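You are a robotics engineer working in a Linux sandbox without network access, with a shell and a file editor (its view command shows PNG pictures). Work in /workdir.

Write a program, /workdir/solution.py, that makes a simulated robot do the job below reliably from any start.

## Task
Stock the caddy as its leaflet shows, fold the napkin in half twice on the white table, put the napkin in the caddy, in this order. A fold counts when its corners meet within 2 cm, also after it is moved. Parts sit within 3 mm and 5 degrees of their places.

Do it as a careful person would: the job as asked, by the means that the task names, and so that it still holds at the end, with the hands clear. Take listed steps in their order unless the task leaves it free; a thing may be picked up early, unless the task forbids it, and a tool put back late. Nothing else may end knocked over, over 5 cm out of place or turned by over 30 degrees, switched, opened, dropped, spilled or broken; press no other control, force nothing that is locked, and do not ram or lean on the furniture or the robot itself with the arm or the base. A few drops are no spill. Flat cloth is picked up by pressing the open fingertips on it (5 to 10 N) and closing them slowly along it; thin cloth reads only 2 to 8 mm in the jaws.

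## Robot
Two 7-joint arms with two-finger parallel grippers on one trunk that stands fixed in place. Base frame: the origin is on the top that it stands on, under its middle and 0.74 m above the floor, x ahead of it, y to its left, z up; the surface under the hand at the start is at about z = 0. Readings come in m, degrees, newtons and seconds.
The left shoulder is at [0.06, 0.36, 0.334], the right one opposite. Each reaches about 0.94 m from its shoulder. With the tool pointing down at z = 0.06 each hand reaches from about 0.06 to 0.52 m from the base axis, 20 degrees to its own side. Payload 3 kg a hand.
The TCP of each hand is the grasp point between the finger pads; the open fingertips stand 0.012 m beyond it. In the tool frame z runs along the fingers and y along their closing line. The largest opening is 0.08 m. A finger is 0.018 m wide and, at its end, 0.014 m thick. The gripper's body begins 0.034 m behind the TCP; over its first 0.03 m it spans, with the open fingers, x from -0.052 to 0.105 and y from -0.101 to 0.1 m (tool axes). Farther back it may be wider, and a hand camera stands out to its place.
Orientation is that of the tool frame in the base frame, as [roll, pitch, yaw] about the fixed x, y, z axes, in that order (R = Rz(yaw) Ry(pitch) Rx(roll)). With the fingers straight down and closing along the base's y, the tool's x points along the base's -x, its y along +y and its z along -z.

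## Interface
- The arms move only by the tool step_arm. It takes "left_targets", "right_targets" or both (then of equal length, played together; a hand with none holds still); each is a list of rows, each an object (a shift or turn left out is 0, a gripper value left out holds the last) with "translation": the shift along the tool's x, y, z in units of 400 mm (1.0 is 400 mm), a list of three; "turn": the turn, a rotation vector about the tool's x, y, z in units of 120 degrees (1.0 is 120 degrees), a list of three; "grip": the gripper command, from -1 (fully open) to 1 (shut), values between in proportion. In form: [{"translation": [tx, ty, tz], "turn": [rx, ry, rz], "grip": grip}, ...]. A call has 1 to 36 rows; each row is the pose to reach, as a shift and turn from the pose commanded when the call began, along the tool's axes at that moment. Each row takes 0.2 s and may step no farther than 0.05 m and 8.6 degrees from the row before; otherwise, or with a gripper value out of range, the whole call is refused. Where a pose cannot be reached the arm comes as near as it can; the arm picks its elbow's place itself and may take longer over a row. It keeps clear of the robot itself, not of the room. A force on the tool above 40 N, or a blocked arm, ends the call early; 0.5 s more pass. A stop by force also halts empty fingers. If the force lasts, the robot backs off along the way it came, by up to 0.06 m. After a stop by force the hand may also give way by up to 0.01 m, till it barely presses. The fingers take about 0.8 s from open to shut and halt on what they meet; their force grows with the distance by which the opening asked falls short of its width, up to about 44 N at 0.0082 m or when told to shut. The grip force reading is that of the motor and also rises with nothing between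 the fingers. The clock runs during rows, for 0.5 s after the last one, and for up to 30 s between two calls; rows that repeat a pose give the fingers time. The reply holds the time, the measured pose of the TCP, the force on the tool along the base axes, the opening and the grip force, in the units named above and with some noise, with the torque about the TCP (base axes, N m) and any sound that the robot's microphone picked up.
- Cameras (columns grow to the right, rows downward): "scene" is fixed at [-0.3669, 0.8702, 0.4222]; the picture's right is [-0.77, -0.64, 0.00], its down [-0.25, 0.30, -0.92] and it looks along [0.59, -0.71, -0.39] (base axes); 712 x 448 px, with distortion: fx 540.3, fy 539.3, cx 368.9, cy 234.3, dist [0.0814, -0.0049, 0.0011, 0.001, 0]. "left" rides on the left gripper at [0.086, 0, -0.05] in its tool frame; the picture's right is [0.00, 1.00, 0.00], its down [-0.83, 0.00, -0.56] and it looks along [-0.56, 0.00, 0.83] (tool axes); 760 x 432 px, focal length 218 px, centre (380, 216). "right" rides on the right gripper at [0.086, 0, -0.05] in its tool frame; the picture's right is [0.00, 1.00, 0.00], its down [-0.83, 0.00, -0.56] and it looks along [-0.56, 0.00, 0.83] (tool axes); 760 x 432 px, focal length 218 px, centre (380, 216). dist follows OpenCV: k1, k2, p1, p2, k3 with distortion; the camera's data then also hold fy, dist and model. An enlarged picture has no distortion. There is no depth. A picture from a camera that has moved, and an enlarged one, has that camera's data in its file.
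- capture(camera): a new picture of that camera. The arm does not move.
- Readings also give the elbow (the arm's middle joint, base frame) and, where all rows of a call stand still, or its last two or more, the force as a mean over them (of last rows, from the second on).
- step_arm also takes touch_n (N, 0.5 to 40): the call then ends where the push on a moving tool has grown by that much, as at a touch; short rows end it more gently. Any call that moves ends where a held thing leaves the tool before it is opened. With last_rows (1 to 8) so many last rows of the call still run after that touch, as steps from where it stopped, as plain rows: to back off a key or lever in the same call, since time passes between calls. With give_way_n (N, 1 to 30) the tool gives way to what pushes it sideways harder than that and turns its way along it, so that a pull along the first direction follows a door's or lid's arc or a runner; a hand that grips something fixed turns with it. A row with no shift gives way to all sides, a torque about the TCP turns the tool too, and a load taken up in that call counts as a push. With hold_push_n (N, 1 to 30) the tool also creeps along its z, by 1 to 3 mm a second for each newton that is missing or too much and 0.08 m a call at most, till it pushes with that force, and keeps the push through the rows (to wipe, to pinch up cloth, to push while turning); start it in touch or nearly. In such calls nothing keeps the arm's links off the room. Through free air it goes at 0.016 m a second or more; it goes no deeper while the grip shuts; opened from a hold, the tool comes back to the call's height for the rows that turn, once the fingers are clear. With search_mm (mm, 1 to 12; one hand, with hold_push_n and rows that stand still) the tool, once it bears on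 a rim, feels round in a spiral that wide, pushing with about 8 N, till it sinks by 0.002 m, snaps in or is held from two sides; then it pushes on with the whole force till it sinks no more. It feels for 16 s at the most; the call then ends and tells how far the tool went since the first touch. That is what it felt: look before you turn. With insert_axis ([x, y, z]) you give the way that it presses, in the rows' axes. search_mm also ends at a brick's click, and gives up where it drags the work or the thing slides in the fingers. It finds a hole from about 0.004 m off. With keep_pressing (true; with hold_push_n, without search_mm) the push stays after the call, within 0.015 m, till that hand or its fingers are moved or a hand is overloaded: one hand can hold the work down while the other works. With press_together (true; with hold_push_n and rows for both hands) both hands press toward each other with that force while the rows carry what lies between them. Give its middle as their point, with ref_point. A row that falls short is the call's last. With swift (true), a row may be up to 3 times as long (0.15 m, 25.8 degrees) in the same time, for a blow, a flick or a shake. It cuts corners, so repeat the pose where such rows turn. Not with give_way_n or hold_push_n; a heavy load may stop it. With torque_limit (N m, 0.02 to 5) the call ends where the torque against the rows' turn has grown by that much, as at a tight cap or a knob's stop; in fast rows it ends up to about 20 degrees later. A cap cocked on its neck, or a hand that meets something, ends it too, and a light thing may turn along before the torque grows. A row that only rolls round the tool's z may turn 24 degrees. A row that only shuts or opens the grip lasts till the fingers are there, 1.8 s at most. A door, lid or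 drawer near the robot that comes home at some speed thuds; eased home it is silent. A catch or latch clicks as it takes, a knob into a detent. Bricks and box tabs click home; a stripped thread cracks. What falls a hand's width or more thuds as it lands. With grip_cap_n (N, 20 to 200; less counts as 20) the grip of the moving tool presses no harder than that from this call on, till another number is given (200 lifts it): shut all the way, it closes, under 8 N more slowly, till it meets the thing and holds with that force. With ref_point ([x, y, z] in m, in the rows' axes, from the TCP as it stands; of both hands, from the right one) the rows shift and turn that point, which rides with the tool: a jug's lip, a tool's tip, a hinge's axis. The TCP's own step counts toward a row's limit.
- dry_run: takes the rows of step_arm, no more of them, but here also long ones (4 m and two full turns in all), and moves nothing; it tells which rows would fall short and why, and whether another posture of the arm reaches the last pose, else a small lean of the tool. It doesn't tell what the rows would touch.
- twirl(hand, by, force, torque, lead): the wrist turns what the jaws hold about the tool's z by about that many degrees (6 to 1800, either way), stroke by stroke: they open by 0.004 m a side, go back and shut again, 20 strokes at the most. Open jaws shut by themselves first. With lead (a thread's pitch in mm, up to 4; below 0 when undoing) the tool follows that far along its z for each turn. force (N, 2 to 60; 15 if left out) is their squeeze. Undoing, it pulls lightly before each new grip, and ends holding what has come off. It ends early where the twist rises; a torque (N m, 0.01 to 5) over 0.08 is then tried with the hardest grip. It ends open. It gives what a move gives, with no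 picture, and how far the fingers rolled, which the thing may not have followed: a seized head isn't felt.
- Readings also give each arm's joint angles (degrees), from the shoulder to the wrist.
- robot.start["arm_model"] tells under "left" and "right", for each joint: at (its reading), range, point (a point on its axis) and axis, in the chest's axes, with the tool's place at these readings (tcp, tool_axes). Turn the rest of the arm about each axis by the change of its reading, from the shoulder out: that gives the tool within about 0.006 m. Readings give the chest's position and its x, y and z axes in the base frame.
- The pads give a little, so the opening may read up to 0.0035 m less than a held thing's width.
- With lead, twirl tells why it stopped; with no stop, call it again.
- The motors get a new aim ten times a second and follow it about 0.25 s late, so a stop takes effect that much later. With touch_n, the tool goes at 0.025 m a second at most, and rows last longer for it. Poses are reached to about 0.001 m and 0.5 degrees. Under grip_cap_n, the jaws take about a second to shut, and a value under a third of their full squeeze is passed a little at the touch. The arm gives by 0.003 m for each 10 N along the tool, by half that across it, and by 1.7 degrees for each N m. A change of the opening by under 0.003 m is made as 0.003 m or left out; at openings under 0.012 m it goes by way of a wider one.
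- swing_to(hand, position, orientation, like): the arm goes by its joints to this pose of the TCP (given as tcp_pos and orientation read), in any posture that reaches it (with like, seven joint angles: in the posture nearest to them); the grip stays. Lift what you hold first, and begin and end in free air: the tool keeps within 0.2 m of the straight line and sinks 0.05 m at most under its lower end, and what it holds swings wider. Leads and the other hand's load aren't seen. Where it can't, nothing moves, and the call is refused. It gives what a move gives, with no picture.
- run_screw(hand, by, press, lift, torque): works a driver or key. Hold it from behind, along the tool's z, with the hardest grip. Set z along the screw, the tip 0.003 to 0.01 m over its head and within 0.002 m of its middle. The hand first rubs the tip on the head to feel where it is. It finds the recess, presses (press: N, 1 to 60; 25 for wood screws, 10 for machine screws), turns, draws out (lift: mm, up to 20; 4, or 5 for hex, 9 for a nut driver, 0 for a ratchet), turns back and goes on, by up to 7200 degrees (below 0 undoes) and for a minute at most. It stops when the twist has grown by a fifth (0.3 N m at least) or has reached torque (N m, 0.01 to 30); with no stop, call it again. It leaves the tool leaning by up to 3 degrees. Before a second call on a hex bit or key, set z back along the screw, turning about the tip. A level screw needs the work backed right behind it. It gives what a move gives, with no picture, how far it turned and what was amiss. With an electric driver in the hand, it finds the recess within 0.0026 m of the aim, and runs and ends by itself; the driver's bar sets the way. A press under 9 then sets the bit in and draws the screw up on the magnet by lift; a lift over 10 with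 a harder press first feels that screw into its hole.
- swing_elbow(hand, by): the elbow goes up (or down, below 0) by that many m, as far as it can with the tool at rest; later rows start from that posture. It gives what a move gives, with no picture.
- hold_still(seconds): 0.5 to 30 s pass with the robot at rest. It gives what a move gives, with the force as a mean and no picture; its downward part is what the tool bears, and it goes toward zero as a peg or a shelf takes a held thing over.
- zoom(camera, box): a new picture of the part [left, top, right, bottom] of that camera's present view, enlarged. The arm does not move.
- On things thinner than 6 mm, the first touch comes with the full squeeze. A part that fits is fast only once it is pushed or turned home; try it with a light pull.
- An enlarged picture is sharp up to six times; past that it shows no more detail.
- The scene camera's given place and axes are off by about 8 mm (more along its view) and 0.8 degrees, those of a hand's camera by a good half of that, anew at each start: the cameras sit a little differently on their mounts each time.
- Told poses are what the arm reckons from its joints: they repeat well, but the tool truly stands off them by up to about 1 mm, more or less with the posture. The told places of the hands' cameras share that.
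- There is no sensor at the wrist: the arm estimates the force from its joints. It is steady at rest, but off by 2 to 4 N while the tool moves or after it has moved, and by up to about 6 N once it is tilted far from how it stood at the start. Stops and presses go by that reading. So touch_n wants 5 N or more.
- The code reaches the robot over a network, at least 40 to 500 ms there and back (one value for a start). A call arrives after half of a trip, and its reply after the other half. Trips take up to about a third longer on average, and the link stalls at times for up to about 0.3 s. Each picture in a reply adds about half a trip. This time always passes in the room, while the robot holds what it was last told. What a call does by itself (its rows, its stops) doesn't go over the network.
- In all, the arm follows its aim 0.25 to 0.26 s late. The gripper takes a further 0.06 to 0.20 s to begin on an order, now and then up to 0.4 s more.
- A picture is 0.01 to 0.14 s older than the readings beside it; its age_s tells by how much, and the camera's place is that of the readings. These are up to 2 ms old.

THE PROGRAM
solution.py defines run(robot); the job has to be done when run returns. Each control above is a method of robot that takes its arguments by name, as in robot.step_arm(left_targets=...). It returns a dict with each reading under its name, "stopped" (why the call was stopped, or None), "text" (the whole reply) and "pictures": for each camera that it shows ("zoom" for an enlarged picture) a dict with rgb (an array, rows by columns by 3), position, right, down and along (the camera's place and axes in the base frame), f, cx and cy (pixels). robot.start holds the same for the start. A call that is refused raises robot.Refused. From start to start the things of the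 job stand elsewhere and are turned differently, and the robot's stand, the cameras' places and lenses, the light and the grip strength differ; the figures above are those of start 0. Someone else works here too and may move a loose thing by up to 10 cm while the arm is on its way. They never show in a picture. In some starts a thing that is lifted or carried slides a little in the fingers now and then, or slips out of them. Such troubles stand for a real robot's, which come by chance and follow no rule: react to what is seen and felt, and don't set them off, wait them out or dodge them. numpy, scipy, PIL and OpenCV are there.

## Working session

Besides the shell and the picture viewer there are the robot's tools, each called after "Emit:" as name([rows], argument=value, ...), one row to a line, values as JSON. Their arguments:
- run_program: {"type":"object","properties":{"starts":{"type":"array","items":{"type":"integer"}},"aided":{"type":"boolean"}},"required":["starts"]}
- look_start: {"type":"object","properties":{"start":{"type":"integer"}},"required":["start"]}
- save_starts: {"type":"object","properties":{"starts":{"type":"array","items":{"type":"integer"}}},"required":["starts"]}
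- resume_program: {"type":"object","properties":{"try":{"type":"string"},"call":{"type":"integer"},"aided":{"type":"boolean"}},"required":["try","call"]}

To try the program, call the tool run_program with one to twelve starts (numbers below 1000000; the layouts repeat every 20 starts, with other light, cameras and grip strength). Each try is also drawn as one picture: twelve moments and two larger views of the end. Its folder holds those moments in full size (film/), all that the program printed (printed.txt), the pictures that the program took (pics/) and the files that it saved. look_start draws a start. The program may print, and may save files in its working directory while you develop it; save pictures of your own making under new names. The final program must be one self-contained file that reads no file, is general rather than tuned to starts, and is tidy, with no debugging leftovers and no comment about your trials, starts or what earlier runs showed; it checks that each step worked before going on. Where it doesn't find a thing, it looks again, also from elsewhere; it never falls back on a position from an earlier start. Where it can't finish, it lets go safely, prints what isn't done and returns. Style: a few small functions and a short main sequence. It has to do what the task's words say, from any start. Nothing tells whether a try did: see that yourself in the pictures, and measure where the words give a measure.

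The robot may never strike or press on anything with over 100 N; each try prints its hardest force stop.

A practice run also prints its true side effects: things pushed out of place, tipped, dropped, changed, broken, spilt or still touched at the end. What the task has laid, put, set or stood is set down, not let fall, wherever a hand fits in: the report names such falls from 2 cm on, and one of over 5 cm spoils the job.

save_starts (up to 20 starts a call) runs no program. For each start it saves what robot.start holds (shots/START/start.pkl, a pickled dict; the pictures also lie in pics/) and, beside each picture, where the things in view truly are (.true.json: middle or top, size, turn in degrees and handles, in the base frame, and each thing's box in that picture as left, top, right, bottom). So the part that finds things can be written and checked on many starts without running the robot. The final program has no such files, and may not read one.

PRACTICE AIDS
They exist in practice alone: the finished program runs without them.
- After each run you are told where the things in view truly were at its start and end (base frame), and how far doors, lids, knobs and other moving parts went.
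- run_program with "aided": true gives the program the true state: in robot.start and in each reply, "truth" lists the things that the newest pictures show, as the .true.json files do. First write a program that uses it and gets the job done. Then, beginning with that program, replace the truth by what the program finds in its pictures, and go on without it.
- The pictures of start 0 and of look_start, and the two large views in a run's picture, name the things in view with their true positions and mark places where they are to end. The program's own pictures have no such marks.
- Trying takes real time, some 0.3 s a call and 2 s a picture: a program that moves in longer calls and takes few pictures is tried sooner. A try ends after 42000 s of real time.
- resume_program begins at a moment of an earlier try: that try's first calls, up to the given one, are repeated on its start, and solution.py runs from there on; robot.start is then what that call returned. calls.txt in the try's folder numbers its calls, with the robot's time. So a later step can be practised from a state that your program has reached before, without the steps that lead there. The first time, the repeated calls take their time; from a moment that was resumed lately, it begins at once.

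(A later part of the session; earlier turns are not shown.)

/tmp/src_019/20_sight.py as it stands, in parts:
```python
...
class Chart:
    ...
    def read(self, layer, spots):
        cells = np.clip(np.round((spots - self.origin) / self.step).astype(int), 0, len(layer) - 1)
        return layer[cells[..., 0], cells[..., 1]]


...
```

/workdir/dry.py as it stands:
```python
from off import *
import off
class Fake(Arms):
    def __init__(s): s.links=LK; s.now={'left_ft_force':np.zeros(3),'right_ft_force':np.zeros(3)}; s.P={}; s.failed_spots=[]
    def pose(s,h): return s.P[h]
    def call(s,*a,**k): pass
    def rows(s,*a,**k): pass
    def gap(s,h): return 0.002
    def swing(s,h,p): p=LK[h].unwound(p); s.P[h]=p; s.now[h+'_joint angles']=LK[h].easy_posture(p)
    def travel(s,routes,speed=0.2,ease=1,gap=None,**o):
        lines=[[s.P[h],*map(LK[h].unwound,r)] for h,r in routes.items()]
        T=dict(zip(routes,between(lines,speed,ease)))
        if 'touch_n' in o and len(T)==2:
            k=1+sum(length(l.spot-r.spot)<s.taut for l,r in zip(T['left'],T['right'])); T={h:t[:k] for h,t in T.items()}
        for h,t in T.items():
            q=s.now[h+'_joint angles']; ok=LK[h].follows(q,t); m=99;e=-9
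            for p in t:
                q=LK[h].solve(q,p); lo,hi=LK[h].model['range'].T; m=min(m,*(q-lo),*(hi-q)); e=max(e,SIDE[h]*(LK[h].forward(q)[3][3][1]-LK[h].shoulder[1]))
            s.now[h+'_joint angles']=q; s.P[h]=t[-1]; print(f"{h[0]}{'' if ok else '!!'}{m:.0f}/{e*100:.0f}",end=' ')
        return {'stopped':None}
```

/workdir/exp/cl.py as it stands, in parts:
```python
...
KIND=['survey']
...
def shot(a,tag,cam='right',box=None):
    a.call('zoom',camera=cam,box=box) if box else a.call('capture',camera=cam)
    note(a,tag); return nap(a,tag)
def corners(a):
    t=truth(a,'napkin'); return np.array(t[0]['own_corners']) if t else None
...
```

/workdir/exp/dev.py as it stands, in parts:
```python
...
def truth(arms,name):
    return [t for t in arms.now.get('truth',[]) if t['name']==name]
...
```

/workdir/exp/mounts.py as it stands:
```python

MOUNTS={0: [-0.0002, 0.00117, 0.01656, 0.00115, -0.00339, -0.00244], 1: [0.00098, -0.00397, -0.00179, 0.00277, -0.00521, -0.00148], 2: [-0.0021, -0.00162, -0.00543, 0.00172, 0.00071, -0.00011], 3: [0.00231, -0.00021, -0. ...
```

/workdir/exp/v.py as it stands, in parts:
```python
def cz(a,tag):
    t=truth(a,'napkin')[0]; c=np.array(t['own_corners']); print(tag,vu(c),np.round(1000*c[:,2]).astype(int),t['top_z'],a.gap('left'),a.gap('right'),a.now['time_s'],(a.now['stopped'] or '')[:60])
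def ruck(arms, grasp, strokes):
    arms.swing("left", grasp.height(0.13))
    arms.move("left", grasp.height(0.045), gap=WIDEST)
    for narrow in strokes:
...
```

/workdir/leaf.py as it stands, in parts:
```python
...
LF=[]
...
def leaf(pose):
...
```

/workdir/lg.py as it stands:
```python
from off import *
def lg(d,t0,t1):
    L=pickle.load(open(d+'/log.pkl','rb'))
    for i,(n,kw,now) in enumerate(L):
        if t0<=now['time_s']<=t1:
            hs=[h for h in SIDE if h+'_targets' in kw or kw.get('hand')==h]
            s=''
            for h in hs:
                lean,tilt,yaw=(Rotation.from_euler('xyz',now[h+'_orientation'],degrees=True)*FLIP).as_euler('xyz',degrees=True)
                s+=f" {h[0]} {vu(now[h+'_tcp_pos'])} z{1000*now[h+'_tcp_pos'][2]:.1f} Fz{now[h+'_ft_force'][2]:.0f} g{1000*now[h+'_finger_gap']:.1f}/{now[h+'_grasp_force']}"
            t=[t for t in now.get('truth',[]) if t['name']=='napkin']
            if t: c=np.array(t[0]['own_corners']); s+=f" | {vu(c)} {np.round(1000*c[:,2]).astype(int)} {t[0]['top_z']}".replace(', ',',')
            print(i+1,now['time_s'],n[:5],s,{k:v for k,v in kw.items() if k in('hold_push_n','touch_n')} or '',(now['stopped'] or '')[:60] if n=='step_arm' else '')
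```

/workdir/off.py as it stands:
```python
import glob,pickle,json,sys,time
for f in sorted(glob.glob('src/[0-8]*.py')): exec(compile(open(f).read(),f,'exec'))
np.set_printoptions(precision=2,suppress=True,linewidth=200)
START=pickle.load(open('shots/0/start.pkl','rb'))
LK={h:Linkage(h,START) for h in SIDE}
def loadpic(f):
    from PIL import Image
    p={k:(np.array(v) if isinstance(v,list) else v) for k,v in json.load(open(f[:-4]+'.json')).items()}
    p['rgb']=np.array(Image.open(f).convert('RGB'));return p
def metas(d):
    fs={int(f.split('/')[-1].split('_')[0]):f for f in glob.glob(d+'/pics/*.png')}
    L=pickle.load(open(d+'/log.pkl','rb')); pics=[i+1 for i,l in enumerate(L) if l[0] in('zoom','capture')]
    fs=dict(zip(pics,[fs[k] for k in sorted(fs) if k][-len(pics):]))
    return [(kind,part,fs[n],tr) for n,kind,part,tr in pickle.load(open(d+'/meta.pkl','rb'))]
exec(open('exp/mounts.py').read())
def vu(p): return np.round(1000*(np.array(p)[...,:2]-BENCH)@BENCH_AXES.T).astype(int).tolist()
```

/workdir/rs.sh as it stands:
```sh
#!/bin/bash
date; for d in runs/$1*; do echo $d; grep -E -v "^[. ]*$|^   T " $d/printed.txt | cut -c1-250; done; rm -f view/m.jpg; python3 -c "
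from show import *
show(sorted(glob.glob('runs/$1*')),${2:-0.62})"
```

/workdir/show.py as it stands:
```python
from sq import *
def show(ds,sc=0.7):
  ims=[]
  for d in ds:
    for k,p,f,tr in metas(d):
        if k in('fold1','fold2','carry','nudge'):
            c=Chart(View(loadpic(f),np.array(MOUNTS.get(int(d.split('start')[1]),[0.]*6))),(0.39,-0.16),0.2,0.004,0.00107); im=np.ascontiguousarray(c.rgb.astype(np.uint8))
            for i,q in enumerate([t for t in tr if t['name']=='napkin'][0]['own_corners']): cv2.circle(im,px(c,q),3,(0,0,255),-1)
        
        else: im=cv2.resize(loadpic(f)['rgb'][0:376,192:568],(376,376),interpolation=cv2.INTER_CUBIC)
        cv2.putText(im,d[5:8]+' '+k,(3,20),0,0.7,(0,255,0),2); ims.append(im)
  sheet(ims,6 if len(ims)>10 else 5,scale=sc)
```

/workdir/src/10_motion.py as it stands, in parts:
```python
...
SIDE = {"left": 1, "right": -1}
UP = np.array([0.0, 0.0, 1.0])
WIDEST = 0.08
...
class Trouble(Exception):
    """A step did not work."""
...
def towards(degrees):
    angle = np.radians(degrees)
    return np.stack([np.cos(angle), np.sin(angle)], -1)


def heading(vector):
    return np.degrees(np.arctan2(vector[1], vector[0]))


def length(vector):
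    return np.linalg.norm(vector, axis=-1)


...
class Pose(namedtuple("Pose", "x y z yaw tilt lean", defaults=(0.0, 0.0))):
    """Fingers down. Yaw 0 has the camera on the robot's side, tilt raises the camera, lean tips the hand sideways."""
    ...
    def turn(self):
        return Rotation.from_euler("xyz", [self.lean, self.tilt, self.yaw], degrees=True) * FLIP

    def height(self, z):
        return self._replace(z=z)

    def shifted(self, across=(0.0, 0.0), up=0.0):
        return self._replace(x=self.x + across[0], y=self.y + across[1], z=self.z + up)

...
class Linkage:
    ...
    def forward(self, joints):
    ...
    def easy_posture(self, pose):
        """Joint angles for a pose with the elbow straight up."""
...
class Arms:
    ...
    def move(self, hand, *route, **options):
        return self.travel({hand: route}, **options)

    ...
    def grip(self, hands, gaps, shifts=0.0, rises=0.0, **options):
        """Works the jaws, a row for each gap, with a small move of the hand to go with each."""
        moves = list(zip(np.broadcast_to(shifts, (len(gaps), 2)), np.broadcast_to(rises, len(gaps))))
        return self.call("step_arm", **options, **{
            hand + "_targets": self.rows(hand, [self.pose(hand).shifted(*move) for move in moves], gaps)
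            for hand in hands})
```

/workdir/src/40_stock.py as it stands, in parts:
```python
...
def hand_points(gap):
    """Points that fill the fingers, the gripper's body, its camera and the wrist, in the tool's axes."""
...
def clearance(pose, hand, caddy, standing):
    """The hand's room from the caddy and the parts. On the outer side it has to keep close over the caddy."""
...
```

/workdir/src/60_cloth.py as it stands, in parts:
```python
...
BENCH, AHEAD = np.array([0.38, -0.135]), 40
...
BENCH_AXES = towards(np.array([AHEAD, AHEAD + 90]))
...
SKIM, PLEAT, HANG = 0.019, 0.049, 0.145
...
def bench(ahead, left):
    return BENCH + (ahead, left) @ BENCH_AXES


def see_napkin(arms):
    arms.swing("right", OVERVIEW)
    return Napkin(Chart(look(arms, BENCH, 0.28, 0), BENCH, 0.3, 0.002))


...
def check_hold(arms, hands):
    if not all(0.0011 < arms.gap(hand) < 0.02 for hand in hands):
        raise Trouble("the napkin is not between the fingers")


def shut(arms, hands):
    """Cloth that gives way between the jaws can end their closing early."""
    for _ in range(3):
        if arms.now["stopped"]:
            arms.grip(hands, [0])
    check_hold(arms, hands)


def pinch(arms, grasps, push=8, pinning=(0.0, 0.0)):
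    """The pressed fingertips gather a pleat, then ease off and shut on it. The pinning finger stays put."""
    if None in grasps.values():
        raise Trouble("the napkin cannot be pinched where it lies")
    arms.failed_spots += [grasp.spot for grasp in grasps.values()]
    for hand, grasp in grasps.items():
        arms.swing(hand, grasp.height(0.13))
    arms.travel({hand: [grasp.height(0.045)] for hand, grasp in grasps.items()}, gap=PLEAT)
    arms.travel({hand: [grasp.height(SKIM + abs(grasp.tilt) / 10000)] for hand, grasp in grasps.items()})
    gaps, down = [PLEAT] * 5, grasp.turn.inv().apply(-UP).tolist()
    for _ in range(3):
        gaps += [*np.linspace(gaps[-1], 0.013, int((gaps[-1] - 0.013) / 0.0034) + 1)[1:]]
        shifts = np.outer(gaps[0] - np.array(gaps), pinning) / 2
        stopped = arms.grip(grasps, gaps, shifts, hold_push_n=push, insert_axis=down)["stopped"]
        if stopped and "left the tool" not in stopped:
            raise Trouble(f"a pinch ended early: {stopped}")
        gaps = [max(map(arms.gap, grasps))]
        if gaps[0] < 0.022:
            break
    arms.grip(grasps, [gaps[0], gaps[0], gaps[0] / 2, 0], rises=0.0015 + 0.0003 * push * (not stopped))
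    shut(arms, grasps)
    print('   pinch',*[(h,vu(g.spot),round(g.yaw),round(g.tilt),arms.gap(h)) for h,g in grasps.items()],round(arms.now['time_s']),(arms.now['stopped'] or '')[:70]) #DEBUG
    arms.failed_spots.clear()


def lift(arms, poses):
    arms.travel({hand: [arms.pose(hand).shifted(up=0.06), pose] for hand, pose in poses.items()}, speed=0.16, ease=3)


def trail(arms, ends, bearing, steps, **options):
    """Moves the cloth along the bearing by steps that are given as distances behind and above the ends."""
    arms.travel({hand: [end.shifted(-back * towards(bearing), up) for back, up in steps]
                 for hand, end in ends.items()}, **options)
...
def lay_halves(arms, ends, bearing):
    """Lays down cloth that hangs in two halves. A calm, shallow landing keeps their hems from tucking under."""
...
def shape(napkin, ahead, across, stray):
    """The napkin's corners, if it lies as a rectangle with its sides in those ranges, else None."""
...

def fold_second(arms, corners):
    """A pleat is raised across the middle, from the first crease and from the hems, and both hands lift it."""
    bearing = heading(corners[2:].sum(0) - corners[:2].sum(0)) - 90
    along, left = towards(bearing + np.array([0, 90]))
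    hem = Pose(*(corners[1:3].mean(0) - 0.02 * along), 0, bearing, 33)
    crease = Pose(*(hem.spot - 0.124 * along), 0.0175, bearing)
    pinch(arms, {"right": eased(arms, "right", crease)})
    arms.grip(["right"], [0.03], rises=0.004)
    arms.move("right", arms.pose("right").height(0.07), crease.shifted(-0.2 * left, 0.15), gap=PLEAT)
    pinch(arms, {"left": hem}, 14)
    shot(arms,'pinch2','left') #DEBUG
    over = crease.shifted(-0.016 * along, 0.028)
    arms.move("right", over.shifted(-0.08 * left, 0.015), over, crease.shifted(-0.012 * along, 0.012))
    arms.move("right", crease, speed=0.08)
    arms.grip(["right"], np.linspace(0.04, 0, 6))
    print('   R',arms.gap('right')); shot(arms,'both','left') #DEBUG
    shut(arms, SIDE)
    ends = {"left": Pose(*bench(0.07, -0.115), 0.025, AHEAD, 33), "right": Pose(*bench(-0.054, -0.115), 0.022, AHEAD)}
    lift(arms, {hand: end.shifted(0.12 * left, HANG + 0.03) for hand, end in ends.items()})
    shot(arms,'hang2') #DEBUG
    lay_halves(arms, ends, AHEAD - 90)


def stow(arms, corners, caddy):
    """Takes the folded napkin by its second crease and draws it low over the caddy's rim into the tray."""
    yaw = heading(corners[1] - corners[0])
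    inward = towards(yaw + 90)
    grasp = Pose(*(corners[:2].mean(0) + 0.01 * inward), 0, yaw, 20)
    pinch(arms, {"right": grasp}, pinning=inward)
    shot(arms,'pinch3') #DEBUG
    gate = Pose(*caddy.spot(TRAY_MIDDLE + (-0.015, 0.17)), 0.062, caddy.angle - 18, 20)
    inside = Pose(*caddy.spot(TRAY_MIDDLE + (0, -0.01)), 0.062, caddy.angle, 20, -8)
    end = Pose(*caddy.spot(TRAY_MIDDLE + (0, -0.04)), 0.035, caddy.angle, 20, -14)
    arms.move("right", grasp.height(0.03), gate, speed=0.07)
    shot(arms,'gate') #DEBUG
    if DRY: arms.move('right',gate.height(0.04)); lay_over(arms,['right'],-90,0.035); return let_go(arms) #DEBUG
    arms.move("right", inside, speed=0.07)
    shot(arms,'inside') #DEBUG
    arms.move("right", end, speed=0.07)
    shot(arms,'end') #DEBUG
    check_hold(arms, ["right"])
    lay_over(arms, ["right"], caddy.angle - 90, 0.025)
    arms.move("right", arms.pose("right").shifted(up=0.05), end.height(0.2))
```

```bash
cd /workdir && cat leaf.py chk.py | head -90; python3 - <<'EOF'
import pickle,glob,numpy as np
# all pressing calls: joint4, z, force
R=[]
for d in sorted(glob.glob('runs/0*')):
    try: L=pickle.load(open(d+'/log.pkl','rb'))
    except Exception: continue
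    for i,l in enumerate(L):
        if len(l)!=3 or i==0: continue
        n,kw,now=l
        if n=='step_arm' and 'hold_push_n' in kw and kw['hold_push_n']<27:
            for h in('left','right'):
                if h+'_targets' in kw and now[h+'_joint angles'][3]>144 and now[h+'_tcp_pos'][2]<0.03:
                    R.append((now[h+'_joint angles'][3],d[5:],i+1,h[0],len([k for k in kw if 'targets' in k]),kw['hold_push_n'],L[i-1][2][h+'_tcp_pos'][2],now[h+'_tcp_pos'][2],now[h+'_ft_force'],round(now['time_s']-L[i-1][2]['time_s'],1),(now['stopped'] or '')[:90]))
for r in sorted(R)[-28:]: print(*r)
EOF
```

```text
from dry import *
import json,glob
LF=[]
for s in range(20):
    for f in glob.glob(f'shots/{s}/pics/*.true.json'):
        j=json.load(open(f)); th=j if isinstance(j,list) else j.get('things',j)
        L=[t for t in th if t['name']=='leaflet']
        if L: LF.append((s,L[0]['centre'],L[0]['yaw'])); break
def body(gap=0.05):
    ring=lambda r,z:[(r*c,r*s,z) for c,s in towards(np.arange(0,360,20))]
    return np.vstack([hand_points(gap)]+[ring(0.045,z) for z in np.arange(-0.1,-0.2,-0.02)]+[ring(0.06,z) for z in np.arange(-0.2,-0.31,-0.02)])
B=body()
def leaf(pose):
    P=pose.place+pose.turn.apply(B); out=[]
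    for s,c,yaw in LF:
        d=P-np.array(c); n=towards(yaw+90); w=towards(yaw)
        a=d[:,:2]@n; b=d[:,:2]@w; z=d[:,2]; sl=np.array([0.193,0.265])/0.328
        along=a*sl[0]+z*sl[1]; nor=-a*sl[1]+z*sl[0]
        e=np.stack([np.abs(along)-0.164,np.abs(b)-0.21,nor-0.003],1)
        out.append((length(np.maximum(e,0))+np.minimum(e.max(1),0)).min())
    return min(out),LF[int(np.argmin(out))][0],out[9]
def mutual(p,q,g=0.05):
    from scipy.spatial import cKDTree
    b=body(g); return cKDTree(p.place+p.turn.apply(b)).query(q.place+q.turn.apply(b))[0].min()
from leaf import *
cad=Caddy(0.357,-0.52,0); ST={p:cad.seat(p) for p in PARTS}
class Chk(Fake):
    lo=[9,9]
    def travel(s,routes,speed=0.2,ease=1,gap=None,**o):
        if not routes: return
        if 'touch_n' not in o:
          for h,t in zip(routes,between([[s.P[h],*map(LK[h].unwound,r)] for h,r in routes.items()],speed,ease)):
            for p in t: s.lo=[min(s.lo[0],leaf(p)[0]),min(s.lo[1],clearance(p,hand_points(0.04),cad,ST))]
        return Fake.travel(s,routes,speed,ease,gap,**o)
    def grip(s,hands,gaps,shifts=0.0,rises=0.0,**o):
        mv=list(zip(np.broadcast_to(shifts,(len(gaps),2)),np.broadcast_to(rises,len(gaps))))
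        s.now['stopped']=None; s.now['time_s']=0
        return s.travel({h:[s.P[h].shifted(*m) for m in mv] for h in hands})
    def rep(s,tag=''): print('=>',tag,'leaf %.3f caddy %.3f'%tuple(s.lo),s.P['left'].place,s.P['right'].place); s.lo=[9,9]
164.2 017_start1 104 r 1 8 0.0151 0.0145 [-0.3, -1.2, 1.2] 1.8 stopped in row 4 (right hand): the force on the tool passed its limit at 68 N (the reading
164.2 017_start6 196 r 1 8 0.0183 0.0147 [0.8, -0.2, 0.8] 2.2 stopped in row 8 (right hand): the force on the tool passed its limit at 77 N (the reading
164.2 017_start6 197 r 1 8 0.0147 0.0139 [0.6, -0.1, 1.3] 1.1 stopped in row 2 (right hand): the force on the tool passed its limit at 54 N (the reading
164.4 017_start0 143 r 1 8 0.0148 0.014 [-1.9, 0.4, 4.5] 1.0 stopped in row 2 (right hand): the force on the tool passed its limit at 65 N (the reading
164.4 017_start0 144 r 1 8 0.014 0.0145 [-0.1, 0.1, 1.5] 1.1 stopped in row 2 (right hand): the force on the tool passed its limit at 61 N (the reading
164.5 005_start3 6 r 1 7 0.0191 0.0139 [-1.9, -1.5, 1.7] 2.3 stopped in row 7 (right hand): the force on the tool passed its limit at 54 N (the reading
164.5 017_start0 141 r 1 8 0.0192 0.0144 [0.9, 1.8, 1.0] 1.6 stopped in row 6 (right hand): the force on the tool passed its limit at 88 N (the reading
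164.5 017_start0 142 r 1 8 0.0144 0.0148 [-0.8, -0.4, 1.4] 1.8 stopped in row 3 (right hand): the force on the tool passed its limit at 61 N (the reading
164.5 017_start1 103 r 1 8 0.0151 0.0151 [0.3, 0.9, 0.7] 1.4 stopped in row 2 (right hand): the force on the tool passed its limit at 66 N (the reading
164.5 017_start6 60 r 1 8 0.0145 0.0146 [0.0, 0.2, 1.7] 0.9 stopped in row 2 (right hand): the force on the tool passed its limit at 47 N (the reading
164.6 017_start1 102 r 1 8 0.015 0.0151 [1.1, -0.1, 1.2] 1.9 stopped in row 3 (right hand): the force on the tool passed its limit at 54 N (the reading
164.6 017_start6 59 r 1 8 0.0146 0.0145 [-0.6, 0.0, 1.8] 1.2 stopped in row 2 (right hand): the force on the tool passed its limit at 69 N (the reading
164.7 017_start1 101 r 1 8 0.0188 0.015 [1.1, 1.4, 2.1] 1.5 stopped in row 5 (right hand): the force on the tool passed its limit at 69 N (the reading
164.8 017_start6 57 r 1 8 0.0186 0.0137 [1.8, 0.3, 1.6] 1.8 stopped in row 6 (right hand): the force on the tool passed its limit at 75 N (the reading
164.8 017_start6 58 r 1 8 0.0137 0.0146 [0.6, -1.0, 1.6] 1.7 stopped in row 2 (right hand): the force on the tool passed its limit at 59 N (the reading
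164.9 005_start2 6 r 1 7 0.0192 0.014 [-1.9, 2.5, 2.6] 8.0 
164.9 017_start1 117 r 1 8 0.0159 0.016 [0.0, 1.2, 5.2] 1.9 stopped in row 4 (right hand): the force on the tool passed its limit at 54 N (the reading
165.0 017_start1 114 r 1 8 0.0187 0.0163 [-0.6, -1.9, 2.0] 1.6 stopped in row 5 (right hand): the force on the tool passed its limit at 69 N (the reading
165.0 017_start1 116 r 1 8 0.0167 0.0159 [-0.6, 1.7, 6.0] 1.4 stopped in row 3 (right hand): the force on the tool passed its limit at 50 N (the reading
165.2 017_start1 115 r 1 8 0.0163 0.0167 [0.5, 0.3, -0.3] 1.3 stopped in row 3 (right hand): the force on the tool passed its limit at 53 N (the reading
165.3 017_start2 40 r 1 8 0.0145 0.0139 [0.5, 0.6, 5.3] 2.0 stopped in row 3 (right hand): the force on the tool passed its limit at 63 N (the reading
165.5 017_start2 38 r 1 8 0.0141 0.0145 [0.6, 1.9, 1.8] 1.4 stopped in row 2 (right hand): the force on the tool passed its limit at 76 N (the reading
165.5 017_start2 39 r 1 8 0.0145 0.0145 [-1.5, 0.7, 2.7] 1.7 stopped in row 3 (right hand): the force on the tool passed its limit at 73 N (the reading
165.6 017_start2 37 r 1 8 0.019 0.0141 [-0.2, 2.5, 1.0] 1.9 stopped in row 5 (right hand): the force on the tool passed its limit at 83 N (the reading
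166.0 005_start0 6 r 1 7 0.0193 0.0144 [-0.2, -0.1, 0.4] 1.8 stopped in row 6 (right hand): the force on the tool passed its limit at 63 N (the reading
166.2 005_start1 6 r 1 7 0.0188 0.0147 [-0.2, 0.2, 0.9] 1.9 stopped in row 6 (right hand): the force on the tool passed its limit at 54 N (the reading
166.3 005_start5 6 r 1 7 0.0195 0.0149 [-0.9, 0.3, 0.9] 2.4 stopped in row 7 (right hand): the force on the tool passed its limit at 50 N (the reading
166.8 006_start6 13 r 1 6 0.0189 0.0124 [0.2, 1.1, 7.8] 4.8 
```

```bash
cd /workdir && cat dry.py | head -40; python3 - <<'EOF'
import pickle,glob,numpy as np
R=[]
for d in sorted(glob.glob('runs/0*')):
    try: L=pickle.load(open(d+'/log.pkl','rb'))
    except Exception: continue
    for i,l in enumerate(L):
        if len(l)!=3 or i==0: continue
        n,kw,now=l
        if n=='step_arm' and 'hold_push_n' in kw and kw['hold_push_n']<27:
            for h in('left','right'):
                if h+'_targets' in kw and now[h+'_tcp_pos'][2]<0.03:
                    st=now['stopped'] or ''
                    R.append((now[h+'_joint angles'][3],'passed its limit' in st and h in st,d[5:],i+1,h[0],now[h+'_joint angles'],now[h+'_tcp_pos'][2],now[h+'_ft_force'][2],kw['hold_push_n']))
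j=np.array([r[0] for r in R]); b=np.array([r[1] for r in R])
for lo,hi in((0,100),(100,130),(130,140),(140,144),(144,147),(147,149),(149,151),(151,153),(153,156),(156,160),(160,170)):
    k=(j>=lo)&(j<hi); print(lo,hi,k.sum(),b[k].sum())
for r in sorted(R):
    if r[1] and r[0]<156: print(*r)
s=pickle.load(open('shots/0/start.pkl','rb')); print(s['arm_model']['right']['range'])
EOF
```

```text
from off import *
import off
class Fake(Arms):
    def __init__(s): s.links=LK; s.now={'left_ft_force':np.zeros(3),'right_ft_force':np.zeros(3)}; s.P={}; s.failed_spots=[]
    def pose(s,h): return s.P[h]
    def call(s,*a,**k): pass
    def rows(s,*a,**k): pass
    def gap(s,h): return 0.002
    def swing(s,h,p): p=LK[h].unwound(p); s.P[h]=p; s.now[h+'_joint angles']=LK[h].easy_posture(p)
    def travel(s,routes,speed=0.2,ease=1,gap=None,**o):
        lines=[[s.P[h],*map(LK[h].unwound,r)] for h,r in routes.items()]
        T=dict(zip(routes,between(lines,speed,ease)))
        if 'touch_n' in o and len(T)==2:
            k=1+sum(length(l.spot-r.spot)<s.taut for l,r in zip(T['left'],T['right'])); T={h:t[:k] for h,t in T.items()}
        for h,t in T.items():
            q=s.now[h+'_joint angles']; ok=LK[h].follows(q,t); m=99;e=-9
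            for p in t:
                q=LK[h].solve(q,p); lo,hi=LK[h].model['range'].T; m=min(m,*(q-lo),*(hi-q)); e=max(e,SIDE[h]*(LK[h].forward(q)[3][3][1]-LK[h].shoulder[1]))
            s.now[h+'_joint angles']=q; s.P[h]=t[-1]; print(f"{h[0]}{'' if ok else '!!'}{m:.0f}/{e*100:.0f}",end=' ')
        return {'stopped':None}
0 100 112 0
100 130 154 0
130 140 108 0
140 144 62 0
144 147 42 0
147 149 36 0
149 151 21 1
151 153 14 1
153 156 19 5
156 160 16 11
160 170 64 54
149.6 True 038_start9 42 r [26.7, 20.5, 12.7, 149.6, -8.9, 28.4, 9.0] 0.016 5.9 8
152.3 True 025_start9 22 r [35.1, 22.5, 0.9, 152.3, -2.5, 5.2, 88.8] 0.0124 0.4 5
153.3 True 031_start9 8 r [30.9, 21.8, 0.4, 153.3, -1.5, 4.7, -7.5] 0.0143 6.9 14
153.4 True 017_start1 57 r [29.8, 21.6, 1.0, 153.4, -1.4, 5.2, -34.1] 0.0145 -1.1 8
155.5 True 009_start2 31 r [2.9, 21.1, 0.1, 155.5, 0.9, 3.5, 52.3] 0.0137 5.0 6
155.6 True 017_start2 157 r [35.5, 21.1, 0.3, 155.6, -0.2, 3.3, -8.3] 0.0138 6.0 8
155.6 True 017_start2 158 r [35.5, 21.2, 0.3, 155.6, -0.3, 2.8, -8.4] 0.0138 5.2 8
[[-164.0, 164.0], [-99.0, 99.0], [-164.0, 164.0], [6.0, 174.0], [-164.0, 164.0], [-33.0, 179.0], [-209.0, 119.0]]
```

```bash
cd /workdir; python3 - <<'EOF'
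from chk import *
import json
C=[]
for s in range(20):
    for f in glob.glob(f'shots/{s}/pics/*.true.json'):
        j=json.load(open(f)); th=j if isinstance(j,list) else j.get('things',j)
        L=[t for t in th if 'caddy' in t['name']]
        if L: C.append((*L[0].get('centre',L[0].get('top'))[:2],L[0].get('yaw'))); break
C=np.array(C); print(C.min(0)*100,C.max(0)*100)
print(np.array([(*l[1][:2],l[2]) for l in LF]).min(0),np.array([(*l[1][:2],l[2]) for l in LF]).max(0))
def j4(h,p):
    q=LK[h].easy_posture(p); lo,hi=LK[h].model['range'].T
    ok=length(LK[h].forward(q)[0]-p.place)<0.003
    return (round(q[3]),round(min(*(q-lo),*(hi-q)))) if ok else None
for h in (40,50,60,70):
  for x,y in ((0.42,-0.22),(0.44,-0.24),(0.45,-0.27),(0.47,-0.28),(0.47,-0.31)):
    c=np.array([x,y]); al,lf=towards(h+np.array([0,90]))
    R=Pose(*(c+0.021*al),0.015,h); Lp=Pose(*(c+0.145*al),0.018,h,33)
    e={k:Pose(*(c+SIDE[k]*0.152*lf),0.022,h-90) for k in SIDE}
    st={k:p.shifted(0.235*al,0.175) for k,p in e.items()}
    print(h,x,y,'R2',j4('right',R),'L2',j4('left',Lp),'leaf %.3f'%leaf(Lp)[0],'cad %.3f'%clearance(R,hand_points(0.05),cad,ST),'| lay',j4('left',e['left']),j4('right',e['right']),'cad %.3f'%clearance(e['right'].shifted(-0.05*al,0.02),hand_points(0.04),cad,ST),'start leaf %.3f %.3f'%(leaf(st['left'])[0],leaf(st['right'])[0]),'corner %.3f'%((np.array([0.518,-0.04])-c)@al))
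EOF
```

```text
[   32.8   -52.  -9000. ] [   32.8   -52.  -9000. ]
[   0.62    0.17 -101.  ] [  0.68   0.3  -86.  ]
40 0.42 -0.22 R2 (152, 22) L2 (86, 46) leaf -0.017 cad 0.097 | lay (128, 46) (143, 31) cad -0.001 start leaf 0.069 0.059 corner 0.191
40 0.44 -0.24 R2 (150, 24) L2 (77, 41) leaf -0.021 cad 0.077 | lay (123, 51) (139, 35) cad -0.008 start leaf 0.051 0.079 corner 0.188
40 0.45 -0.27 R2 (150, 24) L2 (66, 35) leaf -0.010 cad 0.047 | lay (116, 58) (137, 37) cad -0.018 start leaf 0.041 0.108 corner 0.200
40 0.47 -0.28 R2 (146, 28) L2 (55, 29) leaf -0.012 cad 0.037 | lay (112, 60) (133, 41) cad -0.003 start leaf 0.024 0.116 corner 0.191
40 0.47 -0.31 R2 (147, 27) L2 (39, 20) leaf 0.018 cad 0.027 | lay (105, 56) (133, 41) cad -0.008 start leaf 0.028 0.146 corner 0.210
50 0.42 -0.22 R2 (152, 22) L2 (97, 51) leaf -0.005 cad 0.102 | lay (127, 47) (139, 35) cad -0.003 start leaf 0.116 0.004 corner 0.201
50 0.44 -0.24 R2 (150, 24) L2 (90, 47) leaf -0.017 cad 0.082 | lay (121, 53) (136, 38) cad -0.003 start leaf 0.098 0.023 corner 0.203
50 0.45 -0.27 R2 (150, 24) L2 (82, 43) leaf -0.009 cad 0.052 | lay (114, 60) (134, 40) cad -0.003 start leaf 0.088 0.053 corner 0.220
50 0.47 -0.28 R2 (147, 27) L2 (75, 39) leaf -0.015 cad 0.042 | lay (110, 59) (130, 44) cad -0.003 start leaf 0.072 0.063 corner 0.215
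50 0.47 -0.31 R2 (148, 26) L2 (67, 35) leaf -0.001 cad 0.027 | lay (104, 55) (129, 45) cad -0.003 start leaf 0.068 0.093 corner 0.238
60 0.42 -0.22 R2 (152, 22) L2 (107, 56) leaf 0.002 cad 0.095 | lay (124, 50) (136, 38) cad -0.003 start leaf 0.166 -0.024 corner 0.205
60 0.44 -0.24 R2 (150, 24) L2 (100, 52) leaf 0.006 cad 0.075 | lay (118, 56) (132, 42) cad -0.003 start leaf 0.148 -0.025 corner 0.212
60 0.45 -0.27 R2 (150, 24) L2 (94, 49) leaf 0.004 cad 0.045 | lay (111, 59) (131, 43) cad -0.002 start leaf 0.138 0.004 corner 0.233
60 0.47 -0.28 R2 (147, 27) L2 (88, 46) leaf -0.006 cad 0.038 | lay (107, 57) (127, 47) cad 0.011 start leaf 0.121 0.012 corner 0.232
60 0.47 -0.31 R2 (148, 26) L2 (82, 43) leaf 0.003 cad 0.035 | lay (100, 54) (127, 47) cad 0.006 start leaf 0.118 0.042 corner 0.258
70 0.42 -0.22 R2 (153, 21) L2 (114, 59) leaf 0.008 cad 0.091 | lay (120, 54) (133, 41) cad 0.012 start leaf 0.216 -0.021 corner 0.203
70 0.44 -0.24 R2 (151, 23) L2 (109, 56) leaf 0.012 cad 0.071 | lay (115, 59) (130, 44) cad 0.009 start leaf 0.198 -0.026 corner 0.215
70 0.45 -0.27 R2 (151, 23) L2 (103, 53) leaf 0.028 cad 0.041 | lay (107, 57) (128, 46) cad 0.022 start leaf 0.188 -0.025 corner 0.239
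70 0.47 -0.28 R2 (148, 26) L2 (98, 50) leaf 0.019 cad 0.038 | lay (103, 55) (124, 50) cad 0.043 start leaf 0.171 -0.023 corner 0.242
70 0.47 -0.31 R2 (149, 25) L2 (93, 48) leaf 0.026 cad 0.022 | lay (96, 51) (124, 50) cad 0.029 start leaf 0.168 0.001 corner 0.270
```

```bash
cd /workdir; python3 - <<'EOF'
from lg import *
for d in sorted(glob.glob('runs/03[2-8]*')):
    L=pickle.load(open(d+'/log.pkl','rb'))
    for i,(n,kw,now) in enumerate(L):
        if kw.get('hold_push_n') in (12,14,22) and 'left_targets' in kw:
            def C(k):
                t=[t for t in L[k][2].get('truth',[]) if t['name']=='napkin']
                return np.array(vu(np.array(t[0]['own_corners']))) if t else None
            j=max([k for k in range(i) if L[k][0]=='zoom'],default=0)
            c0,c1,c2,c3=C(j),C(i-1),C(i),C(min(i+1,len(L)-1))
            if any(c is None for c in (c0,c1,c2,c3)): print(d,'none'); continue
            o=np.argsort(c0[:,1])
            print(d[5:],i+1,'at',vu(now['left_tcp_pos']),'c0',c0[o].tolist(),'pre',(c1-c0)[o].tolist(),'press',(c2-c1)[o].tolist(),'shut',(c3-c2)[o][:,1].tolist(),L[min(i+1,len(L)-1)][2]['left_finger_gap'])
EOF
```

```text
032_start9 8 at [1, -32] c0 [[-24, -201], [-16, -189], [-23, 131], [-20, 141]] pre [[0, 0], [0, 0], [0, 0], [0, 0]] press [[-13, 20], [-8, 14], [-14, -26], [-15, -26]] shut [0, 0, 0, 0] 0.0108
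032_start9 17 at [-3, -19] c0 [[-24, -201], [-16, -189], [-23, 131], [-20, 141]] pre [[-7, 18], [-2, 10], [1, 11], [0, 9]] press [[-13, 19], [-13, 17], [-14, -26], [-16, -25]] shut [0, 0, 0, 0] 0.0112
032_start9 26 at [-6, -14] c0 [[-24, -201], [-16, -189], [-23, 131], [-20, 141]] pre [[-12, 25], [-9, 17], [1, 15], [-3, 11]] press [[-10, 17], [-10, 17], [-12, -23], [-12, -22]] shut [0, 0, 0, 0] 0.0213
032_start9 35 at [-4, -15] c0 [[-24, -201], [-16, -189], [-23, 131], [-20, 141]] pre [[-11, 21], [-4, 13], [-1, 16], [-3, 12]] press [[-10, 19], [-11, 18], [-11, -24], [-13, -23]] shut [0, 0, 0, 0] 0.0218
033_start9 8 at [0, -30] c0 [[-24, -201], [-16, -189], [-23, 131], [-20, 141]] pre [[0, 0], [0, 0], [0, 0], [0, 0]] press [[-15, 21], [-9, 13], [-15, -26], [-16, -26]] shut [3, 3, 1, 1] 0.0022
035_start10 60 at [77, -13] c0 [[-28, -193], [87, -171], [-11, 136], [89, 159]] pre [[0, 0], [0, 0], [0, 0], [0, 0]] press [[0, 0], [28, 19], [1, -1], [15, -22]] shut [0, 1, 0, -2] 0.002
035_start4 60 at [53, -15] c0 [[74, -182], [78, -172], [37, 136], [61, 150]] pre [[0, 0], [0, 0], [0, 0], [0, 0]] press [[15, 19], [15, 21], [19, -18], [21, -21]] shut [1, 2, 1, 0] 0.0021
035_start5 84 at [58, -28] c0 [[75, -196], [78, -181], [73, 138], [77, 146]] pre [[0, 0], [0, 0], [0, 0], [0, 0]] press [[17, 20], [14, 19], [18, -23], [20, -25]] shut [0, 5, 0, -2] 0.0023
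035_start8 74 at [60, -24] c0 [[76, -191], [70, -181], [73, 138], [71, 150]] pre [[0, 0], [0, 0], [0, 0], [0, 0]] press [[17, 19], [8, 9], [19, -27], [18, -21]] shut [3, 3, 6, 6] 0.0024
037_start4 22 at [55, -19] c0 [[72, -187], [76, -176], [56, 133], [70, 145]] pre [[-16, 2], [-19, 1], [-9, -3], [-12, -2]] press [[12, 12], [11, 15], [15, -15], [18, -17]] shut [0, 0, 0, 0] 0.0126
038_start1 90 at [59, -21] c0 [[75, -188], [74, -180], [76, 141], [70, 150]] pre [[-22, 1], [-21, -1], [-17, -2], [-17, -3]] press [[23, 16], [22, 16], [20, -21], [22, -20]] shut [2, 0, 0, 0] 0.0045
038_start12 218 at [58, -23] c0 [[68, -184], [71, -181], [79, 147], [70, 150]] pre [[-17, 3], [-15, 1], [-21, -4], [-16, -1]] press [[17, 15], [8, 6], [15, -17], [11, -9]] shut [-2, -2, 1, 0] 0.002
038_start13 236 at [52, -21] c0 [[71, -192], [76, -181], [75, 141], [72, 147]] pre [[-16, 2], [-18, 1], [-16, -2], [-17, -2]] press [[7, 5], [13, 16], [8, -7], [16, -18]] shut [-1, -2, 1, 0] 0.0018
```

```bash
cd /workdir && cat sub.py && python3 - <<'EOF'
import re
p='src/60_cloth.py'; s=open(p).read()
a=s.index('def shut('); b=s.index('def lift(')
s=s[:a]+'''def shut(arms, hands):
    """Cloth that gives way between the jaws can halt them early, so they are shut till they squeeze."""
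    for _ in range(3):
        if arms.now["stopped"] or min(arms.now[hand + "_grasp_force"] for hand in hands) < 13:
            print('   reshut',[(arms.gap(h),arms.now[h+'_grasp_force']) for h in hands],arms.now['time_s']) #DEBUG
            arms.grip(hands, [0])
    print('   pinch',*[(h,vu(arms.pose(h).spot),round(arms.pose(h).yaw),round(arms.pose(h).tilt),arms.gap(h),round(arms.now[h+'_grasp_force'])) for h in hands],round(arms.now['time_s'])) #DEBUG
    check_hold(arms, hands)


def hover(arms, grasps):
    for hand, grasp in grasps.items():
        arms.swing(hand, grasp.height(0.13))
    arms.travel({hand: [grasp.height(0.045)] for hand, grasp in grasps.items()}, gap=PLEAT)


def gather(arms, grasps, wide=PLEAT, narrow=0.013, push=8, pinning=(0.0, 0.0)):
    """The pressed fingertips push up a pleat and ease off. The pinning finger stays put."""
    arms.travel({hand: [grasp.height(SKIM + abs(grasp.tilt) / 10000)] for hand, grasp in grasps.items()})
    gaps, down = [wide] * 5, [*grasps.values()][-1].turn.inv().apply(-UP).tolist()
    for _ in range(3):
        gaps += [*np.linspace(gaps[-1], narrow, int((gaps[-1] - narrow) / 0.0034) + 1)[1:]]
        shifts = np.outer(gaps[0] - np.array(gaps), pinning) / 2
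        stopped = arms.grip(grasps, gaps, shifts, hold_push_n=push, insert_axis=down)["stopped"]
        if stopped and "left the tool" not in stopped:
            raise Trouble(f"a pinch ended early: {stopped}")
        gaps = [max(map(arms.gap, grasps))]
        if gaps[0] < narrow + 0.009:
            break
    return gaps[0], 0.0015 + 0.0003 * push * (not stopped)


def pinch(arms, grasps, **options):
    if None in grasps.values():
        raise Trouble("the napkin cannot be pinched where it lies")
    arms.failed_spots += [grasp.spot for grasp in grasps.values()]
    if any(length(arms.pose(hand).spot - grasp.spot) > 0.005 for hand, grasp in grasps.items()):
        hover(arms, grasps)
    gap, rise = gather(arms, grasps, **options)
    arms.grip(grasps, [gap, gap, gap / 2, 0], rises=rise)
    shut(arms, grasps)
    arms.failed_spots.clear()


'''+s[b:]
a=s.index('def fold_second('); b=s.index('def stow(')
s=s[:a]+'''def fold_second(arms, corners):
    """A pleat is raised across the middle, from the first crease and from the hems, and both hands lift it."""
    bearing = heading(corners[2:].sum(0) - corners[:2].sum(0)) - 90
    along, left = towards(bearing + np.array([0, 90]))
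    hem = Pose(*(corners[1:3].mean(0) - 0.02 * along), 0.055, bearing, 33)
    crease = Pose(*(hem.spot - 0.124 * along), 0.0175, bearing)
    arms.move("right", crease.shifted(0.03 * along - 0.24 * left, 0.17), gap=PLEAT)
    hover(arms, {"left": crease})
    gather(arms, {"left": crease})
    cz(arms,'crease') #DEBUG
    arms.grip(["left"], [0.014, 0.03], rises=0.007)
    arms.move("left", crease.height(hem.z), hem, gap=WIDEST)
    gather(arms, {"left": hem}, WIDEST, 0.064)
    cz(arms,'seed') #DEBUG
    arms.grip(["left"], [0.064, 0.064, 0.05, 0.036], rises=0.008)
    shot(arms,'seed','left'); cz(arms,'regrip') #DEBUG
    pinch(arms, {"left": hem}, wide=0.036, push=14)
    shot(arms,'pinch2','left'); cz(arms,'hem') #DEBUG
    over = crease.shifted(-0.016 * along, 0.028)
    arms.move("right", over.shifted(-0.08 * left, 0.015), over, crease.shifted(-0.012 * along, 0.012))
    arms.move("right", crease, speed=0.08)
    arms.grip(["right"], [0.03, 0.015, 0])
    shut(arms, SIDE)
    shot(arms,'both','left'); cz(arms,'both') #DEBUG
    ends = {"left": Pose(*bench(0.07, -0.115), 0.025, AHEAD, 33), "right": Pose(*bench(-0.054, -0.115), 0.022, AHEAD)}
    lift(arms, {hand: end.shifted(0.12 * left, HANG + 0.03) for hand, end in ends.items()})
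    shot(arms,'hang2'); cz(arms,'hang') #DEBUG
    lay_halves(arms, ends, AHEAD - 90)


'''+s[b:]
open(p,'w').write(s)
open('exp/cl.py','a').write('''
def cz(a,tag):
    t=truth(a,'napkin')
    if t: c=np.array(t[0]['own_corners']); print('  ',tag,str(vu(c)).replace(', ',','),np.round(1000*c[:,2]).astype(int),t[0]['top_z'])
''')
open('exp/v.py','w').write('''
import os
def main(a):
    global CAP,DRY
    CAP=1000; DRY=True; a.mount=np.array(MOUNTS[1]); print(time.strftime('%H:%M:%S'))
    KIND[0]='fold1'; n=see_napkin(a); q=shape(n,(0.14,0.182),(0.29,0.36),0.03); cz(a,'start')
    off=(os.urandom(1)[0]/255-0.5)*0.008; print('off %.4f'%off)
    fold_second(a,q+off*BENCH_AXES[1])
    KIND[0]='fold2'; n=see_napkin(a); gaps(corners(a),'2'); cz(a,'end'); shape(n,(0.13,0.2),(0.13,0.2),0.03)
''')
EOF
./build.sh exp/mounts.py exp/cl.py exp/v.py
```

```text
def sub(f,a,b):
    s=open(f).read(); assert s.count(a)==1,(f,a,s.count(a)); open(f,'w').write(s.replace(a,b))
def subf(f,name,new):
    import re
    s=open(f).read(); a=s.index('def '+name+'('); m=re.search(r'\n\n\n(?=\S)',s[a:]); b=a+m.start() if m else len(s)
    open(f,'w').write(s[:a]+new.strip('\n')+(s[b:] if m else '\n'))
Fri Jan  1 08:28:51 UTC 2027
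```

Emit:
resume_program(try="038_start1", call=79, aided=true)

```text
start 1: the program ran to its end; ended at 229 s after 31 calls; force stops 0; side effects: none; picture: runs/043_start1/film.png
truly, at the start (base frame, m): white salt shaker middle [0.402, -0.447, 0.04], turned 90.0 degrees; black pepper shaker middle [0.402, -0.52, 0.04], turned 90.0 degrees; hot sauce bottle middle [0.402, -0.593, 0.064], turned -90.0 degrees; honey pot middle [0.328, -0.56, 0.031], turned 90.0 degrees; honey pot lid middle [0.328, -0.48, 0.021], turned 90.0 degrees; steel shaker cap middle [0.254, -0.447, 0.014], turned 90.0 degrees; steel shaker cap middle [0.254, -0.52, 0.014], turned 90.0 degrees; black sauce cap middle [0.254, -0.593, 0.015], turned 90.0 degrees; napkin middle [0.411, -0.239, 0.024], its own corners [[0.364, -0.354, 0.004], [0.411, -0.261, 0.001], [0.502, -0.132, 0.001], [0.342, -0.228, 0.006]], 22% lying open; white table top [0.365, -0.085, 0.0], turned -90.0 degrees; caddy top [0.328, -0.52, 0.006], turned -90.0 degrees; wooden table caddy middle [0.357, -0.52, 0.011], turned -90.0 degrees; leaflet middle [0.632, 0.268, 0.133], turned -95.0 degrees
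truly, at the end (base frame, m): white salt shaker middle [0.402, -0.447, 0.04], turned 90.0 degrees; black pepper shaker middle [0.402, -0.52, 0.04], turned 90.0 degrees; hot sauce bottle middle [0.402, -0.593, 0.064], turned -90.0 degrees; honey pot middle [0.328, -0.56, 0.031], turned 90.0 degrees; honey pot lid middle [0.328, -0.48, 0.021], turned 90.0 degrees; steel shaker cap middle [0.254, -0.447, 0.014], turned 90.0 degrees; steel shaker cap middle [0.254, -0.52, 0.014], turned 90.0 degrees; black sauce cap middle [0.254, -0.593, 0.015], turned 90.0 degrees; napkin middle [0.395, -0.178, 0.007], its own corners [[0.449, -0.068, 0.001], [0.423, -0.073, 0.002], [0.316, -0.088, 0.007], [0.367, -0.148, 0.001]], 31% lying open; white table top [0.365, -0.085, 0.0], turned -90.0 degrees; caddy top [0.328, -0.52, 0.006], turned -90.0 degrees; blue shorts middle [0.334, 0.352, 0.04], its own corners (two of the hem, then the upper outer ends) [[0.391, 0.168, 0.034], [0.407, 0.186, 0.042], [0.487, 0.3, 0.033], [0.487, 0.289, 0.042]], the middle of its top edge [0.495, 0.48, 0.048], 33% lying open; folded beige shorts middle [0.346, 0.325, 0.024], turned -89.0 degrees; folded grey shorts middle [0.338, 0.322, 0.008], turned -91.0 degrees; leaflet middle [0.632, 0.268, 0.133], turned -95.0 degrees; wooden table caddy middle [0.357, -0.52, 0.011], turned -90.0 degrees
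```

Emit:
resume_program(try="038_start1", call=79, aided=true)

```text
start 1: the program ran to its end; ended at 225 s after 31 calls; force stops 0; side effects: none; picture: runs/044_start1/film.png
truly, at the start (base frame, m): white salt shaker middle [0.402, -0.447, 0.04], turned 90.0 degrees; black pepper shaker middle [0.402, -0.52, 0.04], turned 90.0 degrees; hot sauce bottle middle [0.402, -0.593, 0.064], turned -90.0 degrees; honey pot middle [0.328, -0.56, 0.031], turned 90.0 degrees; honey pot lid middle [0.328, -0.48, 0.021], turned 90.0 degrees; steel shaker cap middle [0.254, -0.447, 0.014], turned 90.0 degrees; steel shaker cap middle [0.254, -0.52, 0.014], turned 90.0 degrees; black sauce cap middle [0.254, -0.593, 0.015], turned 90.0 degrees; napkin middle [0.411, -0.239, 0.024], its own corners [[0.364, -0.354, 0.004], [0.411, -0.261, 0.001], [0.502, -0.132, 0.001], [0.342, -0.228, 0.006]], 22% lying open; white table top [0.365, -0.085, 0.0], turned -90.0 degrees; caddy top [0.328, -0.52, 0.006], turned -90.0 degrees; wooden table caddy middle [0.357, -0.52, 0.011], turned -90.0 degrees; leaflet middle [0.632, 0.268, 0.133], turned -95.0 degrees
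truly, at the end (base frame, m): white salt shaker middle [0.402, -0.447, 0.04], turned 90.0 degrees; black pepper shaker middle [0.402, -0.52, 0.04], turned 90.0 degrees; hot sauce bottle middle [0.402, -0.593, 0.064], turned -90.0 degrees; honey pot middle [0.328, -0.56, 0.031], turned 90.0 degrees; honey pot lid middle [0.328, -0.48, 0.021], turned 90.0 degrees; steel shaker cap middle [0.254, -0.447, 0.014], turned 90.0 degrees; steel shaker cap middle [0.254, -0.52, 0.014], turned 90.0 degrees; black sauce cap middle [0.254, -0.593, 0.015], turned 90.0 degrees; napkin middle [0.371, -0.183, 0.008], its own corners [[0.429, -0.065, 0.001], [0.427, -0.063, 0.002], [0.232, -0.149, 0.001], [0.326, -0.159, 0.001]], 34% lying open; white table top [0.365, -0.085, 0.0], turned -90.0 degrees; caddy top [0.328, -0.52, 0.006], turned -90.0 degrees; blue shorts middle [0.334, 0.352, 0.04], its own corners (two of the hem, then the upper outer ends) [[0.391, 0.168, 0.034], [0.407, 0.186, 0.042], [0.487, 0.3, 0.033], [0.487, 0.289, 0.042]], the middle of its top edge [0.495, 0.48, 0.048], 33% lying open; folded beige shorts middle [0.346, 0.325, 0.024], turned -89.0 degrees; folded grey shorts middle [0.338, 0.322, 0.008], turned -91.0 degrees; leaflet middle [0.632, 0.268, 0.133], turned -95.0 degrees; wooden table caddy middle [0.357, -0.52, 0.011], turned -90.0 degrees
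```

```bash
cd /workdir && ./rs.sh 04[34] 0.8
```

```text
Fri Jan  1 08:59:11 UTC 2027
runs/043_start1
08:33:05
   shape [164, 335, 164, 338] [1, 2, 9, 1] 7 dg -9
   start [[75,-188],[76,141],[70,150],[74,-180]] [2 3 1 1] 0.017
off -0.0011
   crease [[61,-184],[60,135],[55,145],[63,-178]] [1 3 1 1] 0.02
   seed [[70,-178],[69,129],[64,140],[72,-173]] [1 3 1 1] 0.027
   regrip [[70,-179],[69,129],[64,140],[72,-173]] [1 3 1 1] 0.026
   pinch ('left', [59, -21], 40, 33, 0.0021, 24) 201
   hem [[81,-167],[76,120],[63,142],[73,-171]] [2 2 1 1] 0.027
   pinch ('left', [59, -22], 40, 33, 0.0021, 24) ('right', [-65, -20], 40, 0, 0.0111, 23) 208
   both [[76,-167],[65,122],[51,145],[69,-171]] [2 3 1 1] 0.026
   hang [[81,4],[72,26],[-27,57],[-1,-42]] [37 41  1  1] 0.203
   GAPS 2 {'01': 26, '03': 114, '12': 108, '13': 93, '23': 78}
   end [[96,7],[73,20],[-19,77],[-18,-2]] [1 2 7 1] 0.03
   shape [166, 146, 261, 251] [5, 14, 2, 86] 36 dg 135
real 697.5157573223114 08:44:42
runs/044_start1
08:45:45
   shape [164, 335, 164, 338] [1, 2, 9, 1] 7 dg -9
   start [[75,-188],[76,141],[70,150],[74,-180]] [2 3 1 1] 0.017
off 0.0004
   crease [[61,-183],[62,135],[58,147],[65,-178]] [1 3 1 1] 0.017
   seed [[69,-178],[72,128],[69,141],[72,-173]] [1 3 1 1] 0.02
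   regrip [[72,-175],[72,128],[69,141],[73,-171]] [1 3 1 1] 0.021
   pinch ('left', [60, -21], 40, 33, 0.0021, 24) 199
   hem [[81,-168],[81,120],[71,141],[74,-173]] [2 3 1 1] 0.02
   pinch ('left', [60, -21], 39, 33, 0.0021, 24) ('right', [-66, -19], 40, 0, 0.0027, 24) 205
   both [[72,-170],[77,122],[68,143],[65,-176]] [2 3 1 1] 0.02
   hang [[79,12],[83,12],[-68,70],[-49,-55]] [36 39  1  1] 0.201
   GAPS 2 {'01': 3, '23': 94}
   end [[83,22],[82,25],[-122,84],[-57,16]] [1 2 1 1] 0.045
   shape [173, 144, 267, 241] [9, 4, 1, 44] 20 dg 133
real 615.3410832881927 08:56:00
```

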